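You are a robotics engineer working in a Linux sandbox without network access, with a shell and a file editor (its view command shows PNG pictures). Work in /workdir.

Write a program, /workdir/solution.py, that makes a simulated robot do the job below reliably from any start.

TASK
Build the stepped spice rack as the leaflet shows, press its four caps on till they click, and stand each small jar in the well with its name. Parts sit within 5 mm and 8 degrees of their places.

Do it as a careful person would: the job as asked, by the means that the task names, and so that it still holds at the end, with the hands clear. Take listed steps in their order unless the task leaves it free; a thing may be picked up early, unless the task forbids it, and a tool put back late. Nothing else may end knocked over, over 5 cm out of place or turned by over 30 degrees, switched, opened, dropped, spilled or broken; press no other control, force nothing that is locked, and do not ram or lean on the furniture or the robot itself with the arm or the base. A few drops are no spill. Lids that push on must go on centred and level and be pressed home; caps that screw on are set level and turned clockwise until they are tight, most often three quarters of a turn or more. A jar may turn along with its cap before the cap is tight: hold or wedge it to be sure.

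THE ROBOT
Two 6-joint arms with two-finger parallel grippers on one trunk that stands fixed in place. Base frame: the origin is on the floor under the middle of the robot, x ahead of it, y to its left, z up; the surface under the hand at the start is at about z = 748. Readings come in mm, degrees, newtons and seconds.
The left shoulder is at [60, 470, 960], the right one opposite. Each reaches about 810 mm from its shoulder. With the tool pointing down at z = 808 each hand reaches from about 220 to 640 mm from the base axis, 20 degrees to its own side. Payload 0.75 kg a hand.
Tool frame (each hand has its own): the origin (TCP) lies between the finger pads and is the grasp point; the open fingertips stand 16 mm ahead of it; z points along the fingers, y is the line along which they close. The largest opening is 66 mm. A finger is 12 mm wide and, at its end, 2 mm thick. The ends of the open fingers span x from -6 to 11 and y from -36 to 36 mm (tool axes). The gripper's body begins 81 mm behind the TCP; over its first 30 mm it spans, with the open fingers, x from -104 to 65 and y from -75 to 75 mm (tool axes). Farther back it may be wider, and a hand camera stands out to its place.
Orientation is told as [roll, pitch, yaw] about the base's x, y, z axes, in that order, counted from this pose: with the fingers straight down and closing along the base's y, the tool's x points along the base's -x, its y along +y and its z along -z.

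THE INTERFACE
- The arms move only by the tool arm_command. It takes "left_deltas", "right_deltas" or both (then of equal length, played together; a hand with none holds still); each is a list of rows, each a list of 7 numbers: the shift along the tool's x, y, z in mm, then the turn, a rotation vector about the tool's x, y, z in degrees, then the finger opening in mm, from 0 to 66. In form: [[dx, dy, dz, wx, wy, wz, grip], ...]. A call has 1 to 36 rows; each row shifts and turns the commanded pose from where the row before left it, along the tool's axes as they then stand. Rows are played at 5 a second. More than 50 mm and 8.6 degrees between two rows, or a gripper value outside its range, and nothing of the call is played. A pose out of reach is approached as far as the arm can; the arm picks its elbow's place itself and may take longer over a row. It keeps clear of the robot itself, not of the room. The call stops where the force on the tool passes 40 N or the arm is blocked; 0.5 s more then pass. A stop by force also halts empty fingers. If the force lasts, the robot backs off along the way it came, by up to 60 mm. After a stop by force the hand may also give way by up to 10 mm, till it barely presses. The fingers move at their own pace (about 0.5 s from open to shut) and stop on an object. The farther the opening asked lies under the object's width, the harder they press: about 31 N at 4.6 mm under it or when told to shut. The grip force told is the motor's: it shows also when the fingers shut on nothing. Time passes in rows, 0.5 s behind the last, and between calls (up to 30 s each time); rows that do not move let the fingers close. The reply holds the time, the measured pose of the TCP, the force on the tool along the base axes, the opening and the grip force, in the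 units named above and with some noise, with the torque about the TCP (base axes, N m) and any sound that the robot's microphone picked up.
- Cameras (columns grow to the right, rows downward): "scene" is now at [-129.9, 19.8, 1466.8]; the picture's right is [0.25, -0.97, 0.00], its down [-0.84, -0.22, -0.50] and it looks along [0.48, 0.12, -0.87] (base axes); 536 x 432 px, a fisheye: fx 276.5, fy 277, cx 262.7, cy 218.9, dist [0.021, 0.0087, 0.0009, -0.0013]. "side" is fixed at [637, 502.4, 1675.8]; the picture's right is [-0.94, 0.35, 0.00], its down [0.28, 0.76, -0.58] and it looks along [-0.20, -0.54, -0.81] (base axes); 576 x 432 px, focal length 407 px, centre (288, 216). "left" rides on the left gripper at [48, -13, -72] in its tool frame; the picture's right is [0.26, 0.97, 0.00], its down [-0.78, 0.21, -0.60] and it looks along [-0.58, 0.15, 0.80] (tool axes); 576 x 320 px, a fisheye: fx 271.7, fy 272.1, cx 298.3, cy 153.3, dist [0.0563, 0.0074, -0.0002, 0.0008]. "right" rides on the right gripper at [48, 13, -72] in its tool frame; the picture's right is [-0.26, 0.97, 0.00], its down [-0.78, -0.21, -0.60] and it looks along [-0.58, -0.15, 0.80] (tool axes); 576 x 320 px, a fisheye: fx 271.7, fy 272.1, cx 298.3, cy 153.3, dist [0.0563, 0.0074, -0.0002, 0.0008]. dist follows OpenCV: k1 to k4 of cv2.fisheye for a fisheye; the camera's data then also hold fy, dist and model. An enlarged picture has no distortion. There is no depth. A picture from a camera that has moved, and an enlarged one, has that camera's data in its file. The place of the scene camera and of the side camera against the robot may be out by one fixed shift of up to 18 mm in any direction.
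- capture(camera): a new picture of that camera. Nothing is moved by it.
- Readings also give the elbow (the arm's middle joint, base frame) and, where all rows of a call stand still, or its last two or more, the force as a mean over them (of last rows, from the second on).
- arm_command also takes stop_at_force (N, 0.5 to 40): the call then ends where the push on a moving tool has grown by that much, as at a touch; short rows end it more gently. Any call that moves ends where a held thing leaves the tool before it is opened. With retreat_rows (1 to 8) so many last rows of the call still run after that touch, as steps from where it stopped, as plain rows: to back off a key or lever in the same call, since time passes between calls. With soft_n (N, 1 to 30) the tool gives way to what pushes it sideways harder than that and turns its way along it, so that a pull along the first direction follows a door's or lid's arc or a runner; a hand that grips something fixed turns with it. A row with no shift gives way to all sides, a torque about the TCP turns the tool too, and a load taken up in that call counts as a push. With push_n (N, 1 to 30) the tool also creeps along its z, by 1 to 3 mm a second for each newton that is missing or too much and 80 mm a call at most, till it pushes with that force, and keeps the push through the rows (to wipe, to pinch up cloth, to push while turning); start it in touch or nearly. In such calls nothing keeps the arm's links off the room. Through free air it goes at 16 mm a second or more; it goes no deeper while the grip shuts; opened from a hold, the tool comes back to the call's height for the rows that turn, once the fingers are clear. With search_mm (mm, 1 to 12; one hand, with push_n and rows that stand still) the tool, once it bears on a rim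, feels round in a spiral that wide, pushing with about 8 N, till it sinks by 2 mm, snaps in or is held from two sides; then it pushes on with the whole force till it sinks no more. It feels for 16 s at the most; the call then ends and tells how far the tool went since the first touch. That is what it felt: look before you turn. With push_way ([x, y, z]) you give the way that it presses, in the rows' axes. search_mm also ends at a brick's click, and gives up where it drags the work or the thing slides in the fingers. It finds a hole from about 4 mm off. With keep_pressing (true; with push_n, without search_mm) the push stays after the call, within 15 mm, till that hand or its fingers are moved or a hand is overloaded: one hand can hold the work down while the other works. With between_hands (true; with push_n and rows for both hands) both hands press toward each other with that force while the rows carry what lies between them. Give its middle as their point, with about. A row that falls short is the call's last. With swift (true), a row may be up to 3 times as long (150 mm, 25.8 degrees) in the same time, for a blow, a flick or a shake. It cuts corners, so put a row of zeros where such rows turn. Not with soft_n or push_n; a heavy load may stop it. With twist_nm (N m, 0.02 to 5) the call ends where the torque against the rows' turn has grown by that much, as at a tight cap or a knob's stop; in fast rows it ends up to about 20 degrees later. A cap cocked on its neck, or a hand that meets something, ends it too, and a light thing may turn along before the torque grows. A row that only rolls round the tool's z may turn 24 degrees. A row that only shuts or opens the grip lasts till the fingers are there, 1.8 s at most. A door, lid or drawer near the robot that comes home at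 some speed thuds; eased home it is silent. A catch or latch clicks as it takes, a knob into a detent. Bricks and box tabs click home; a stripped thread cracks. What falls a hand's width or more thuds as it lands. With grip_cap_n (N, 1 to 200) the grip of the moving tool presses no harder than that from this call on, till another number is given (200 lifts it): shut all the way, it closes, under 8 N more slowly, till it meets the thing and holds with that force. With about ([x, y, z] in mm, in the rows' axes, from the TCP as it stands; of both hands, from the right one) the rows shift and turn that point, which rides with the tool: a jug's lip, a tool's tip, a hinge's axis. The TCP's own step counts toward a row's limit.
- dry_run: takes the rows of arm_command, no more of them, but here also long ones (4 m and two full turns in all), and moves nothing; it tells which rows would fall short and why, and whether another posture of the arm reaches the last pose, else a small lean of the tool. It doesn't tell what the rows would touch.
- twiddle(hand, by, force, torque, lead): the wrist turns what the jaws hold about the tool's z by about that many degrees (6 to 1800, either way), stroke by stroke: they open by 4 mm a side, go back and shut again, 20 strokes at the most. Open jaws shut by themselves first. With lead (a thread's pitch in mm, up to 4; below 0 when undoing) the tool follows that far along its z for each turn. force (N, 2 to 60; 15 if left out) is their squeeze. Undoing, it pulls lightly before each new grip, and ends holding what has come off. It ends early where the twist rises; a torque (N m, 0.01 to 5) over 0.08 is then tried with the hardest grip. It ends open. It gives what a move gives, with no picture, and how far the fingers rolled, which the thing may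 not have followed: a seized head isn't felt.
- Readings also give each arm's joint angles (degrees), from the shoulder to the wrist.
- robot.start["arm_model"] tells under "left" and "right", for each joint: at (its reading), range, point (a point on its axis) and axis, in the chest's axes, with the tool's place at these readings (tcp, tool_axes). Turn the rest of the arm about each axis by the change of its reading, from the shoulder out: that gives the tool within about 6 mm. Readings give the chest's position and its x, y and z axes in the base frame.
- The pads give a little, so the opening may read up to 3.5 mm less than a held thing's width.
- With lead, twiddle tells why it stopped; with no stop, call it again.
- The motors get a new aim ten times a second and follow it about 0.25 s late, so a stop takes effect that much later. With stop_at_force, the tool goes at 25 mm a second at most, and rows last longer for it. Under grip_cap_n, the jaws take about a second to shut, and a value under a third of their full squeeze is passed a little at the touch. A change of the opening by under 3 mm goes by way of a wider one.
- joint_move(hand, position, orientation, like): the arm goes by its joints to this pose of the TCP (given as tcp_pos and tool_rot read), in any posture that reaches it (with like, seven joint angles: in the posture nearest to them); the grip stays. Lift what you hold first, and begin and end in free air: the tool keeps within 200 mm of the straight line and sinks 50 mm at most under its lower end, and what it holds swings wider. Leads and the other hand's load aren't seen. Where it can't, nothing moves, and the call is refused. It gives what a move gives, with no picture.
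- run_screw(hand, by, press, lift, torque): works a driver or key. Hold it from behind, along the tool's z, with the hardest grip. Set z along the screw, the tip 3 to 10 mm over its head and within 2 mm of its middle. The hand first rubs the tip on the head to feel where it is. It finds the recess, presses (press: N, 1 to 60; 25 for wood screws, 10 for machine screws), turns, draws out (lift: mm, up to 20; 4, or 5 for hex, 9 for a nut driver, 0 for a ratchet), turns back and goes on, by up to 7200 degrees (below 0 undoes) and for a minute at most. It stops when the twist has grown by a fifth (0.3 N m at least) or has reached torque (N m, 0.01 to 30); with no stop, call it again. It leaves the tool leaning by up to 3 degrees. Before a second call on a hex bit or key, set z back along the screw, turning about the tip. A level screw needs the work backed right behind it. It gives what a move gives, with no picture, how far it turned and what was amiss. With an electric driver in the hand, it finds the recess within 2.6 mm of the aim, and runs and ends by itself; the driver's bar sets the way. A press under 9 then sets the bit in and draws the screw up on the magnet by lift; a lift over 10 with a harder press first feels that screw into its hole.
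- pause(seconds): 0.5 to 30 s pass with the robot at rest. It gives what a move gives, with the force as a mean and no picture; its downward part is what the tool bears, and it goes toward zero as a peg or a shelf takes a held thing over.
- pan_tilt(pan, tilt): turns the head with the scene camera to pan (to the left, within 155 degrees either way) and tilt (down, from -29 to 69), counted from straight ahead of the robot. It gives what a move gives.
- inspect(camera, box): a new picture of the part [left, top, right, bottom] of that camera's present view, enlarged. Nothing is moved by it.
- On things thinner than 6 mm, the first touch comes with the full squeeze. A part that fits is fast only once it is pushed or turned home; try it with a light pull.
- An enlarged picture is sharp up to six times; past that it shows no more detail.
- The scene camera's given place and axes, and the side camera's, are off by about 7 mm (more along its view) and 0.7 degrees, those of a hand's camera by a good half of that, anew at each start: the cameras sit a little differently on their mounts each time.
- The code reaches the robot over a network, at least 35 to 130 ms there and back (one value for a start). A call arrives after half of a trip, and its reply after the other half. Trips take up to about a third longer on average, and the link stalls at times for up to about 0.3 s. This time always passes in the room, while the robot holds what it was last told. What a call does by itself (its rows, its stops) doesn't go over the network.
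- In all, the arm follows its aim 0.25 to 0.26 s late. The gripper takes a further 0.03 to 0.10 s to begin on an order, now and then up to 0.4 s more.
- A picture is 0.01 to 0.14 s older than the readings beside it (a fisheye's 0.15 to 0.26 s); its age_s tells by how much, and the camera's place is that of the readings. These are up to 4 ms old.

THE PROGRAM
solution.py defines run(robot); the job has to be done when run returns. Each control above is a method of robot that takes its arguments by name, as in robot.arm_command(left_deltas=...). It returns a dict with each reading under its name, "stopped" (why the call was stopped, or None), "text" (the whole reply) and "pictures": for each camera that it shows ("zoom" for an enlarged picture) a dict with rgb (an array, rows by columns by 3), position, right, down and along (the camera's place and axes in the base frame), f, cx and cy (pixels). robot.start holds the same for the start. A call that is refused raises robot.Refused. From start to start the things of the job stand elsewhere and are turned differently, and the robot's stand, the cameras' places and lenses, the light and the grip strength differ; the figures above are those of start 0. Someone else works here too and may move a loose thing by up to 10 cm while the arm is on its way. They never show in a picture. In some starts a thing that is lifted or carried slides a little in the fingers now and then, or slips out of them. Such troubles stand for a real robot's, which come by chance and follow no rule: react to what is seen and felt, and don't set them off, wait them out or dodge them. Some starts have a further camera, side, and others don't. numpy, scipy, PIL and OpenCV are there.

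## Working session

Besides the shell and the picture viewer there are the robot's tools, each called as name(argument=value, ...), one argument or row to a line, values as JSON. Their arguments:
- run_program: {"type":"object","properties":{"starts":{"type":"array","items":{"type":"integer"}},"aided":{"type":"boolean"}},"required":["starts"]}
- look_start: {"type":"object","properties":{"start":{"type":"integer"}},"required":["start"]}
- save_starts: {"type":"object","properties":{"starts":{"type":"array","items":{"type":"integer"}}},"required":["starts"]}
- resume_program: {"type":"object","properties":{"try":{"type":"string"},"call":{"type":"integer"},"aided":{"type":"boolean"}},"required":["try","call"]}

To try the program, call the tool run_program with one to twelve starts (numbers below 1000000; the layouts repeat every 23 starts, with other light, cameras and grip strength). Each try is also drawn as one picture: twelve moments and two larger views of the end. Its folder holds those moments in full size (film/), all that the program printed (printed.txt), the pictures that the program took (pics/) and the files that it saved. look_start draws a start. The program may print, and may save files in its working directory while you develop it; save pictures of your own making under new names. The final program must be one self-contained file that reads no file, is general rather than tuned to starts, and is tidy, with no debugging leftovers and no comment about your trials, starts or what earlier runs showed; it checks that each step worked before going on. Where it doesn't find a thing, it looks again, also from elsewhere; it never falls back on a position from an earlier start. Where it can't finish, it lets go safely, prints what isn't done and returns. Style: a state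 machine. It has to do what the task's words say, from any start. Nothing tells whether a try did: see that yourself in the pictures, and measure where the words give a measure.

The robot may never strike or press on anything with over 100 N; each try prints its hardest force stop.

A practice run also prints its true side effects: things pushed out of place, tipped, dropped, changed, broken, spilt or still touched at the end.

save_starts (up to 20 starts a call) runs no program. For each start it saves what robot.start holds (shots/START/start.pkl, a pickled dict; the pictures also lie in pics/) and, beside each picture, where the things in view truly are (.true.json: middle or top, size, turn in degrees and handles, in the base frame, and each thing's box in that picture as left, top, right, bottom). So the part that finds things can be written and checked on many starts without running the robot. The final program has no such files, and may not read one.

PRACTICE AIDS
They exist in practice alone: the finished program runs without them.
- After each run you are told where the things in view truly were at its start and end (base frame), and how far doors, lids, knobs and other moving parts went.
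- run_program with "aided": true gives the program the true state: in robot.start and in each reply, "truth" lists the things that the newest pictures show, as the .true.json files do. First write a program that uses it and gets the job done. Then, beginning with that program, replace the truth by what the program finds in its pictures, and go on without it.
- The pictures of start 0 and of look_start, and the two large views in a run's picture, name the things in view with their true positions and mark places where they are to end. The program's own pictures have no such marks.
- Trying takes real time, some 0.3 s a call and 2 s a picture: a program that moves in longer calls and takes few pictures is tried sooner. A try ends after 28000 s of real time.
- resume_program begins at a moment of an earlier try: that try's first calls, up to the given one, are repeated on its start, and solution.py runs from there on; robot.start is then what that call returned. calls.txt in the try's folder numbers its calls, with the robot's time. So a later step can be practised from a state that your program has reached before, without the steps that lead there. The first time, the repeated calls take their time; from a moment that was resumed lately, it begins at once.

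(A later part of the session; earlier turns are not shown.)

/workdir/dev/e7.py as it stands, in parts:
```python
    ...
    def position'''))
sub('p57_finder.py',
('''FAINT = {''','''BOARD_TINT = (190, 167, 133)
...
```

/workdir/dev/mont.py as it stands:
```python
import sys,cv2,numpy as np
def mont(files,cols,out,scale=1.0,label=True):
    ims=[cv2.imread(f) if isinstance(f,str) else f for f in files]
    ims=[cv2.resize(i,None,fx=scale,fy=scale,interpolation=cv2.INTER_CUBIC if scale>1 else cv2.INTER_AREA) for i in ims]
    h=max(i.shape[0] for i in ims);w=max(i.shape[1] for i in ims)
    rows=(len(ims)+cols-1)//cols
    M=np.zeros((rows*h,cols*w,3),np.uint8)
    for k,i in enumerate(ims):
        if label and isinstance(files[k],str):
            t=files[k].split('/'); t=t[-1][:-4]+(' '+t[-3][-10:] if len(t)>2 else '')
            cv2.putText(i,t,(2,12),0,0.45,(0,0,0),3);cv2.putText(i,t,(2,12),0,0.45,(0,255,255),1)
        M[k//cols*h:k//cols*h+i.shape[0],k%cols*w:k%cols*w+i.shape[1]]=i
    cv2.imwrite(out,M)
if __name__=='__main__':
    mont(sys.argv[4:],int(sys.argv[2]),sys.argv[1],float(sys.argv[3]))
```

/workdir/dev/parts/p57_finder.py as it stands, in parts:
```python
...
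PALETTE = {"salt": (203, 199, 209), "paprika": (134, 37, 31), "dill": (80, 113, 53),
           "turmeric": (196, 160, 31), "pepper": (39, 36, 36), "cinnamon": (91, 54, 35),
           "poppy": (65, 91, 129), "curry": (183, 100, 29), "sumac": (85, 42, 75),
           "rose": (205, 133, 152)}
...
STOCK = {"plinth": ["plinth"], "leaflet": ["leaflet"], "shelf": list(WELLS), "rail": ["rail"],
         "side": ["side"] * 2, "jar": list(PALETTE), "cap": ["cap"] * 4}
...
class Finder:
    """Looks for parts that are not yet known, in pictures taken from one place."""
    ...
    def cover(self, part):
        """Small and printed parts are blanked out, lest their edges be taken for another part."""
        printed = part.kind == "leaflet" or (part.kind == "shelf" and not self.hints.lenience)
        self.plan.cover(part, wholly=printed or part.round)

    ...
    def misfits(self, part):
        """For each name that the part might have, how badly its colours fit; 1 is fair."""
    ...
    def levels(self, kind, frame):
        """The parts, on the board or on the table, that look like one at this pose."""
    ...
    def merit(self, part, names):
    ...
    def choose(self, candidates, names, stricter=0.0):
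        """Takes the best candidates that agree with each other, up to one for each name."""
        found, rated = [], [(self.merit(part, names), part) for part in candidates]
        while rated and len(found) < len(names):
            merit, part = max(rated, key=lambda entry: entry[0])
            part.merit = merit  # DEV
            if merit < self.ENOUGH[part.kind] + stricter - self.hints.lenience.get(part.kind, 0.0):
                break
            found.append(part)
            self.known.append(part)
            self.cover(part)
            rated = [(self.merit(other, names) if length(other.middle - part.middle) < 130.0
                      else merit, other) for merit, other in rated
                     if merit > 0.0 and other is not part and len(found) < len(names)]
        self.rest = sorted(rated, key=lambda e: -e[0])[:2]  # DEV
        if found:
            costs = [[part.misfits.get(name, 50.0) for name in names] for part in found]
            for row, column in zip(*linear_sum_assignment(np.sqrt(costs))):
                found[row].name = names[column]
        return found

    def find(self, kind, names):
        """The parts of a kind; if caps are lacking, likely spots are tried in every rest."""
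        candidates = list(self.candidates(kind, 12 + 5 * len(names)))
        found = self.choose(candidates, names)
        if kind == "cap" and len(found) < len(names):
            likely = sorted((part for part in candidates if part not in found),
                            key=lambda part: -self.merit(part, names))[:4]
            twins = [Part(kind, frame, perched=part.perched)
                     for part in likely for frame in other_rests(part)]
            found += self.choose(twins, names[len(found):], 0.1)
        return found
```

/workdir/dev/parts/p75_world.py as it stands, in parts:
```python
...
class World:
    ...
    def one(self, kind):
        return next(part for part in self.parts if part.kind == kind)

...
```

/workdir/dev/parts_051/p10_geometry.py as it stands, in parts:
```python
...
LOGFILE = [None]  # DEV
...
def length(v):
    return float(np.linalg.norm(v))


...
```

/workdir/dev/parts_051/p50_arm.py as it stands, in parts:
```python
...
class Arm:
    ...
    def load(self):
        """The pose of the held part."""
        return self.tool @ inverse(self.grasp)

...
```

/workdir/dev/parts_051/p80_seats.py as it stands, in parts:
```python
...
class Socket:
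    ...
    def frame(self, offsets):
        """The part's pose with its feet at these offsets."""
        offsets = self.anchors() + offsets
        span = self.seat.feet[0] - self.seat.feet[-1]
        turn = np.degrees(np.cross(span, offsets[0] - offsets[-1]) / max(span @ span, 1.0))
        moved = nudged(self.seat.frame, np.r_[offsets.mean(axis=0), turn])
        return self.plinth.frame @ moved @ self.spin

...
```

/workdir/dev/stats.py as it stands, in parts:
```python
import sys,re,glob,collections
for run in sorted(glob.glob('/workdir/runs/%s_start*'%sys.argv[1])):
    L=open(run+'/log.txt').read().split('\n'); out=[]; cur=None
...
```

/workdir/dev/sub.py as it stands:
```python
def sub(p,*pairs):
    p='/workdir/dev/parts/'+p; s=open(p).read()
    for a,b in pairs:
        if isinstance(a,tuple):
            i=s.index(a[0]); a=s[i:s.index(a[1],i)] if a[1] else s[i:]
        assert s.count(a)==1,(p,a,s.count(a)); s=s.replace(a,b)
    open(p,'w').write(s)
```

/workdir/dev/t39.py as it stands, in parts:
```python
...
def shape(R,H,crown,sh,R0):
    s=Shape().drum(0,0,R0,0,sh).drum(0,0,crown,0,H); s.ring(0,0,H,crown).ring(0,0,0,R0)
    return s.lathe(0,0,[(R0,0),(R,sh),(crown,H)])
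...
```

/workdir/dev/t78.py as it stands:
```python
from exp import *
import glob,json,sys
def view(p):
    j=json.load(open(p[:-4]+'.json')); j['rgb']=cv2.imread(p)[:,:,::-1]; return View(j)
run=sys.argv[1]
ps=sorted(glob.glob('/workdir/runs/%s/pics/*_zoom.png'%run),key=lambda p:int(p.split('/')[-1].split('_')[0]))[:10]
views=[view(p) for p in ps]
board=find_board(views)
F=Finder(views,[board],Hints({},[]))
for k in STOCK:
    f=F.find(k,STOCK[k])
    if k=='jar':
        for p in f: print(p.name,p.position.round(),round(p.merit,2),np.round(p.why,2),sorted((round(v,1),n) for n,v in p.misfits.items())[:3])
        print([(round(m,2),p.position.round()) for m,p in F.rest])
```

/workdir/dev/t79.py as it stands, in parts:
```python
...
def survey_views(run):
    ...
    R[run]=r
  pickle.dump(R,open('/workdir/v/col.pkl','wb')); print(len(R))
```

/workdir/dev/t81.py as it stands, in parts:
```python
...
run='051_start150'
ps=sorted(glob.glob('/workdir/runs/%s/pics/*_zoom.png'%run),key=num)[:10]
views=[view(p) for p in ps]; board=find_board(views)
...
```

View /workdir/v/m.png

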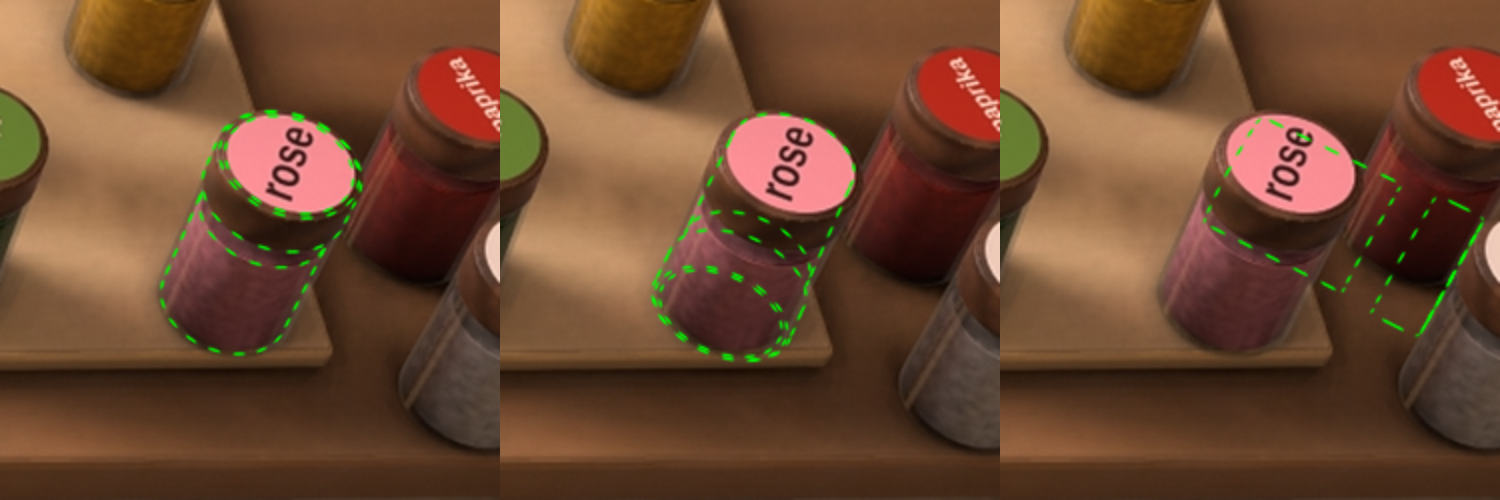

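```bash
cd /workdir/dev; cat > e8.py <<'E'
from sub import sub
sub('p57_finder.py',
(('''        found, rated = [], [(self.merit(part, names), part) for part in candidates]
''','''    def find(self, kind, names):'''),
'''        found, rated = [], [(self.merit(part, names), part) for part in candidates]
        while len(found) < len(names):
            fair = [(merit + self.precedence(part), part) for merit, part in rated if merit
                    >= self.ENOUGH[part.kind] + stricter - self.hints.lenience.get(part.kind, 0.0)]
            if not fair:
                break
            _, part = max(fair, key=lambda entry: entry[0])
            part.merit = _ - self.precedence(part)  # DEV
            found.append(part)
            self.known.append(part)
            self.cover(part)
            rated = [(self.merit(other, names) if length(other.middle - part.middle) < 130.0
                      else merit, other) for merit, other in rated
                     if merit > 0.0 and other is not part and len(found) < len(names)]
        self.rest = sorted(rated, key=lambda e: -e[0])[:2]  # DEV
        if found:
            self.name(found, names)
        return found

    @staticmethod
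    def precedence(part):
        """A standing jar goes first, as its edges also bear out the simple outline of a lying one."""
        return 0.07 * (part.kind == "jar" and part.upright)

    def name(self, found, names):
        """Shares the names out by colour; a jar named before gives way to a clearly better claim."""
        named = [part for part in self.known
                 if part.kind == found[0].kind == "jar" and part.loose and part not in found]
        parts, names = found + named, [*names, *(part.name for part in named)]
        costs = np.sqrt([[part.misfits.get(name, 50.0) for name in names] for part in parts])
        costs[len(found):, len(names) - len(named):] -= 0.6 * np.eye(len(named))
        for row, column in zip(*linear_sum_assignment(costs)):
            parts[row].name = names[column]

'''))
E
cat sub.py; python e8.py; sed -n 335,400p parts/p57_finder.py
cat > t84.py <<'E'
from t79 import *
import copy
cv2.setNumThreads(1)
np.set_printoptions(precision=2,suppress=True)
runs=list(pickle.load(open('/workdir/v/col.pkl','rb')))[int(sys.argv[1])::2]
def diff(T,J):
    s=[]
    for p in J:
        t=min(T,key=lambda t:length(t.middle-p.middle)); d=length(t.middle-p.middle)
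        if d>25 or t.name!=p.name or t.upright!=p.upright or t.frame[:3,2]@p.frame[:3,2]<0.8: s.append('%s%s~%s%s %.0f m%.2f'%(p.name,'U' if p.upright else 'L',t.name,'U' if t.upright else 'L',d,p.merit))
    return s+['-'+n for n in PALETTE if n not in [p.name for p in J]]
for run in runs:
    t0=time.time()
    W,V=survey_views(run); LOGFILE[0]=None
    T=[p for p in W.parts if p.kind=='jar']; base=[p for p in W.parts if not p.round]
    tiles,hands=V['head'],V['left']+V['right']
    J=Finder(tiles,base,W.hints).find('jar',STOCK['jar']); d1=diff(T,J)
    F=Finder(tiles,base,W.hints,hands)
    J=F.choose([t for p in J for t in F.levels('jar',p.frame)],STOCK['jar']); d2=diff(T,J)
    mg=min((min(np.sqrt(v) for n,v in p.misfits.items() if n!=p.name)-np.sqrt(p.misfits[p.name]),p.name) for p in J)
    print(run,len(T),'lying',sum(not t.upright for t in T),d1,d2,'margin %.2f %s'%mg,'%.0fs'%(time.time()-t0),flush=True)
E
export OMP_NUM_THREADS=1; (timeout 400 python t84.py 0 > ../v/a0.txt 2>&1 &  timeout 400 python t84.py 1 > ../v/a1.txt 2>&1; wait); cat ../v/a0.txt ../v/a1.txt
```

```text
def sub(p,*pairs):
    p='/workdir/dev/parts/'+p; s=open(p).read()
    for a,b in pairs:
        if isinstance(a,tuple):
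            i=s.index(a[0]); a=s[i:s.index(a[1],i)] if a[1] else s[i:]
        assert s.count(a)==1,(p,a,s.count(a)); s=s.replace(a,b)
    open(p,'w').write(s)
    def merit(self, part, names):
        share = self.settle(part) - 0.6 * max(0.7 - self.plan.open_share(part), 0.0)
        solid = [other for other in self.known if not (part.tumbled and other.round)]
        if share < 0.35 or any(part.overlaps(other) for other in solid):
            return 0.0
        part.misfits = self.misfits(part)
        misfit, name = min((part.misfits.get(name, 50.0), name) for name in names)
        share += 0.6 * FAINT.get(name, 0.0) * (part.upright and misfit < 1.5)
        part.why = share, misfit  # DEV
        unlikely = (part.kind != "jar" and not part.upright) + 1.0 * part.perched
        unlikely += 0.7 * sum(other.kind == part.kind and length(other.middle - part.middle) < 12.0
                              for other in self.hints.mirages)
        return share - (0.1 if unlikely else 0.05) * max(misfit - 1.5, 0.0) - 0.1 * unlikely

    def choose(self, candidates, names, stricter=0.0):
        """Takes the best candidates that agree with each other, up to one for each name."""
        found, rated = [], [(self.merit(part, names), part) for part in candidates]
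        while len(found) < len(names):
            fair = [(merit + self.precedence(part), part) for merit, part in rated if merit
                    >= self.ENOUGH[part.kind] + stricter - self.hints.lenience.get(part.kind, 0.0)]
            if not fair:
                break
            _, part = max(fair, key=lambda entry: entry[0])
            part.merit = _ - self.precedence(part)  # DEV
            found.append(part)
            self.known.append(part)
            self.cover(part)
            rated = [(self.merit(other, names) if length(other.middle - part.middle) < 130.0
                      else merit, other) for merit, other in rated
                     if merit > 0.0 and other is not part and len(found) < len(names)]
        self.rest = sorted(rated, key=lambda e: -e[0])[:2]  # DEV
        if found:
            self.name(found, names)
        return found

    @staticmethod
    def precedence(part):
        """A standing jar goes first, as its edges also bear out the simple outline of a lying one."""
        return 0.07 * (part.kind == "jar" and part.upright)

    def name(self, found, names):
        """Shares the names out by colour; a jar named before gives way to a clearly better claim."""
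        named = [part for part in self.known
                 if part.kind == found[0].kind == "jar" and part.loose and part not in found]
        parts, names = found + named, [*names, *(part.name for part in named)]
        costs = np.sqrt([[part.misfits.get(name, 50.0) for name in names] for part in parts])
        costs[len(found):, len(names) - len(named):] -= 0.6 * np.eye(len(named))
        for row, column in zip(*linear_sum_assignment(costs)):
            parts[row].name = names[column]

    def find(self, kind, names):
        """The parts of a kind; if caps are lacking, likely spots are tried in every rest."""
        candidates = list(self.candidates(kind, 12 + 5 * len(names)))
        found = self.choose(candidates, names)
        if kind == "cap" and len(found) < len(names):
            likely = sorted((part for part in candidates if part not in found),
                            key=lambda part: -self.merit(part, names))[:4]
            twins = [Part(kind, frame, perched=part.perched)
                     for part in likely for frame in other_rests(part)]
            found += self.choose(twins, names[len(found):], 0.1)
        return found
050_start147 10 lying 1 [] [] margin 1.09 salt 6s
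050_start145 10 lying 2 [] [] margin 0.80 salt 6s
050_start143 10 lying 1 [] [] margin 0.75 salt 6s
050_start141 10 lying 2 [] [] margin 0.68 turmeric 5s
050_start139 10 lying 0 [] [] margin 0.66 salt 6s
050_start137 10 lying 0 [] ['-curry'] margin 0.68 salt 6s
044_start135 10 lying 0 [] [] margin 1.26 turmeric 6s
044_start133 10 lying 0 [] [] margin 0.68 salt 6s
044_start131 10 lying 0 [] [] margin 0.66 salt 7s
044_start128 10 lying 2 [] [] margin 0.81 salt 7s
044_start126 9 lying 0 ['turmericU~pepperU 79 m0.69'] ['-turmeric'] margin 0.67 sumac 6s
044_start124 9 lying 1 ['-turmeric'] ['-turmeric'] margin 0.58 rose 6s
038_start116 10 lying 0 [] [] margin 0.48 poppy 6s
038_start120 10 lying 1 [] [] margin 0.44 salt 7s
038_start118 10 lying 2 ['-rose'] ['-rose'] margin 1.20 pepper 5s
038_start115 10 lying 1 [] [] margin 1.03 salt 5s
038_start122 10 lying 2 [] [] margin 0.83 salt 5s
038_start114 9 lying 0 ['curryU~paprikaU 99 m0.71'] ['-curry'] margin 0.53 salt 6s
033_start112 10 lying 0 [] [] margin 0.98 curry 6s
033_start110 10 lying 0 [] [] margin 0.50 turmeric 5s
033_start108 10 lying 0 [] ['-paprika'] margin 1.02 salt 6s
033_start106 10 lying 0 [] [] margin 0.20 poppy 6s
033_start103 9 lying 0 ['turmericU~pepperU 79 m0.73'] ['turmericU~pepperU 79 m0.71'] margin 0.79 cinnamon 5s
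050_start146 10 lying 0 [] [] margin 0.56 turmeric 7s
050_start144 10 lying 3 [] [] margin 0.97 cinnamon 6s
050_start142 10 lying 2 ['-pepper'] ['-pepper'] margin 0.95 salt 5s
050_start140 10 lying 0 [] [] margin 0.54 turmeric 6s
050_start138 10 lying 1 [] [] margin 0.91 salt 6s
050_start136 10 lying 2 [] [] margin 0.84 curry 6s
044_start134 10 lying 2 ['paprikaU~paprikaL 43 m0.77'] ['paprikaU~paprikaL 44 m0.68'] margin 1.07 salt 7s
044_start132 10 lying 1 ['turmericL~turmericU 33 m0.78'] ['-turmeric'] margin 0.47 sumac 6s
044_start129 9 lying 0 ['saltU~roseU 112 m0.58'] ['saltU~roseU 112 m0.63'] margin 0.83 poppy 6s
044_start127 9 lying 0 ['curryU~cinnamonU 66 m0.76'] ['curryU~cinnamonU 66 m0.81'] margin 1.12 salt 7s
044_start125 10 lying 1 [] [] margin 0.93 salt 7s
044_start123 9 lying 0 ['saltU~curryU 69 m0.59', 'pepperL~pepperU 22 m0.61'] ['saltU~curryU 69 m0.58', '-pepper'] margin 0.81 turmeric 8s
038_start121 10 lying 3 [] [] margin 1.08 cinnamon 5s
038_start119 10 lying 2 ['-pepper'] ['-pepper'] margin 0.91 salt 5s
038_start117 10 lying 0 [] [] margin 0.95 curry 6s
038_start113 10 lying 2 [] [] margin 1.02 curry 5s
038_start130 9 lying 1 ['saltU~sumacU 83 m0.61'] ['saltU~sumacU 82 m0.57', '-paprika'] margin 0.98 turmeric 6s
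038_start104 9 lying 0 ['saltU~paprikaU 61 m0.60'] ['saltU~paprikaU 62 m0.60'] margin 1.24 turmeric 6s
033_start111 10 lying 1 [] [] margin 0.91 salt 6s
033_start109 10 lying 1 [] [] margin 0.68 sumac 5s
033_start107 10 lying 1 [] [] margin 0.93 turmeric 6s
033_start105 10 lying 2 [] [] margin 0.78 salt 7s
033_start102 10 lying 1 [] [] margin 0.91 curry 6s
```

```bash
cd /workdir/dev; cat > e9.py <<'E'
from sub import sub
sub('p57_finder.py',
('A standing jar goes first, as its edges also bear out the simple outline of a lying one.','A standing jar goes first, as its edges also bear out the outline of a lying one.'),
('a jar named before gives way to a clearly better claim.','a jar named before yields to a clearly better claim.'),
('''            fair = [(merit + self.precedence(part), part) for merit, part in rated if merit
                    >= self.ENOUGH[part.kind] + stricter - self.hints.lenience.get(part.kind, 0.0)]
''','''            fair = [(merit + self.precedence(part), part) for merit, part in rated
                    if merit >= self.enough(part.kind) + stricter]
'''),
('''    @staticmethod
    def precedence''','''    def enough(self, kind):
        return self.ENOUGH[kind] - self.hints.lenience.get(kind, 0.0)

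    @staticmethod
    def precedence'''))
E
python e9.py; export OMP_NUM_THREADS=1; (timeout 200 python mock.py 12 2>&1 | tail -4) & python t78.py 051_start150 | cut -c1-60; wait; python build.py /workdir/v/solution_052.py; python -m pyflakes ../v/solution_052.py 2>&1 | head
```

```text
dill [ 415. -237.  760.] 0.81 [0.81 0.7 ] [(np.float64(0.7),
sumac [ 598. -384.  748.] 0.78 [0.78 1.33] [(np.float64(1.3)
cinnamon [ 712. -382.  748.] 0.78 [0.78 0.8 ] [(np.float64(0
poppy [ 619. -283.  760.] 0.76 [0.76 1.05] [(np.float64(1.1)
pepper [ 491. -208.  760.] 0.72 [0.72 1.1 ] [(np.float64(1.1
paprika [ 438. -391.  748.] 0.67 [0.67 0.5 ] [(np.float64(0.
rose [ 403. -323.  759.] 0.67 [0.67 0.38] [(np.float64(0.4),
turmeric [ 504. -317.  758.] 0.67 [0.73 2.67] [(np.float64(2
curry [ 704. -318.  760.] 0.65 [0.65 1.21] [(np.float64(1.2)
salt [ 378. -393.  747.] 0.64 [0.64 0.39] [(np.float64(0.4),
[]
The rack is built and filled.
412
/workdir/v/solution_052.py 3345 lines; long: []
python3.13: No module named pyflakes
```

```bash
cd /workdir; cat > dev/ends.py <<'E'
import glob,json,sys
from mont import mont
num=lambda p:int(p.split('/')[-1].split('_')[0])
fs=[]
for r in sorted(glob.glob('/workdir/runs/%s_start*'%sys.argv[1])):
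    z=sorted(glob.glob(r+'/pics/*_zoom.png'),key=num)[-14:]
    f=[json.load(open(p[:-4]+'.json'))['f'] for p in z]
    c=[p for p,x in zip(z,f) if x<1400]
    fs.append(c[-1] if c else z[-1])
import cv2
ims=[]
for f in fs:
    i=cv2.imread(f); h,w=i.shape[:2]; i=i[int(h*.15):int(h*.68),int(w*.12):int(w*.88)].copy(); i=cv2.resize(i,(600,418),interpolation=cv2.INTER_CUBIC)
    cv2.putText(i,f.split('/')[-3][-3:],(4,20),0,0.7,(0,255,255),2); ims.append(i)
mont(ims,3,'/workdir/v/m.png',1.0)
E
cd dev; python ends.py 051
```

```text
(no output)
```

View /workdir/v/m.png

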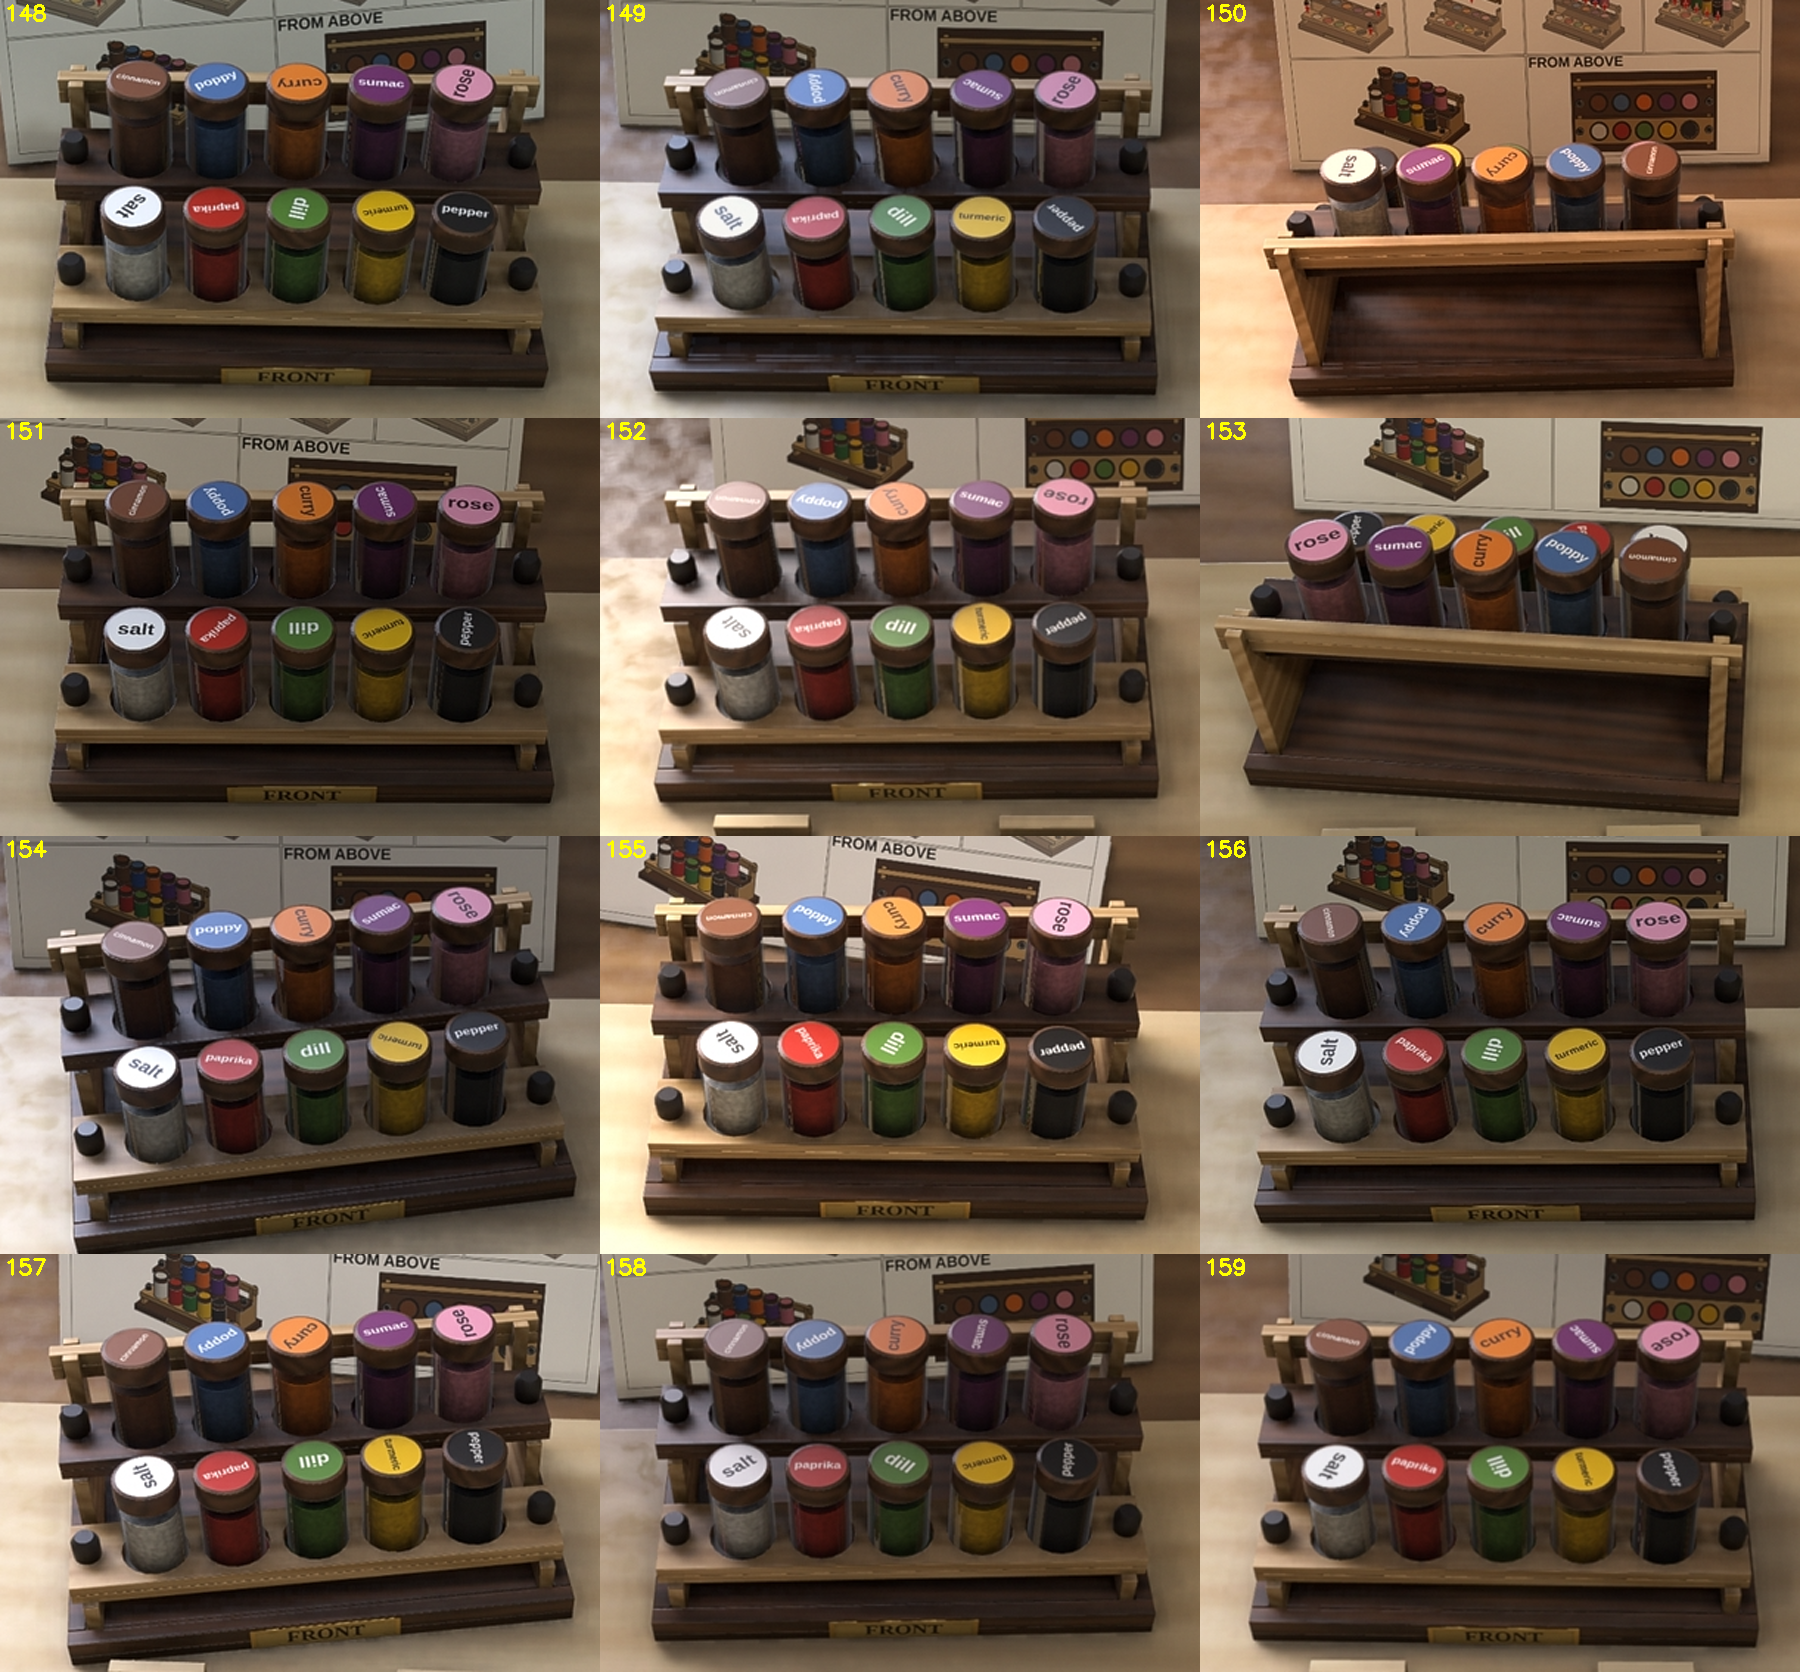

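```bash
cd /workdir; cp -r dev/parts dev/parts_052; python dev/build.py; cmp solution.py v/solution_052.py && echo built; diff v/solution_051.py solution.py
```

```text
/workdir/solution.py 3345 lines; long: []
built
570c570
<         self.screens = []
---
>         self.screens, self.cast = [], None
1321a1322
> BOARD_TINT = (190, 167, 133)
1335a1337,1349
> def colour_cast(views, board, parts):
>     """A camera's gains of red, green and blue, as the bare board in its pictures shows them."""
>     points = place(board.frame, box_points((*15.0 - BOARD_HALF, 0), (*BOARD_HALF - 15.0, 0), 25.0))
>     others = [part for part in parts if part is not board]
>     colours = np.vstack([view.sample(view.rgb, view.project(points))[view.sees(points, others, 3.0)]
>                          for view in views])
>     colours = colours[colours.max(axis=1) < 250]
>     if len(colours) < 20:
>         return np.ones(3)
>     gaps = np.log((colours + 12.0) / np.add(BOARD_TINT, 12.0))
>     return np.exp(np.median(gaps - gaps.mean(axis=1, keepdims=True), axis=0))
> 
> 
1341c1355
<     return np.median(view.sample(view.rgb, view.project(points[seen])), axis=0)
---
>     return np.median(view.sample(view.rgb, view.project(points[seen])), axis=0) / view.cast
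1474a1489,1498
>         for view in self.views:
>             if view.cast is None:
>                 self.balance(view)
> 
>     def balance(self, view):
>         """Gives all the pictures that were taken from a view's place their colour cast."""
>         alike = [other for other in self.views if length(other.position - view.position) < 1.0]
>         cast = colour_cast(alike, self.board, self.known)
>         for other in alike:
>             other.cast = cast
1638,1640c1662,1665
<         while rated and len(found) < len(names):
<             merit, part = max(rated, key=lambda entry: entry[0])
<             if merit < self.ENOUGH[part.kind] + stricter - self.hints.lenience.get(part.kind, 0.0):
---
>         while len(found) < len(names):
>             fair = [(merit + self.precedence(part), part) for merit, part in rated
>                     if merit >= self.enough(part.kind) + stricter]
>             if not fair:
1641a1667
>             _, part = max(fair, key=lambda entry: entry[0])
1649,1651c1675
<             costs = [[part.misfits.get(name, 50.0) for name in names] for part in found]
<             for row, column in zip(*linear_sum_assignment(np.sqrt(costs))):
<                 found[row].name = names[column]
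---
>             self.name(found, names)
1652a1677,1694
> 
>     def enough(self, kind):
>         return self.ENOUGH[kind] - self.hints.lenience.get(kind, 0.0)
> 
>     @staticmethod
>     def precedence(part):
>         """A standing jar goes first, as its edges also bear out the outline of a lying one."""
>         return 0.07 * (part.kind == "jar" and part.upright)
> 
>     def name(self, found, names):
>         """Shares the names out by colour; a jar named before yields to a clearly better claim."""
>         named = [part for part in self.known
>                  if part.kind == found[0].kind == "jar" and part.loose and part not in found]
>         parts, names = found + named, [*names, *(part.name for part in named)]
>         costs = np.sqrt([[part.misfits.get(name, 50.0) for name in names] for part in parts])
>         costs[len(found):, len(names) - len(named):] -= 0.6 * np.eye(len(named))
>         for row, column in zip(*linear_sum_assignment(costs)):
>             parts[row].name = names[column]
```

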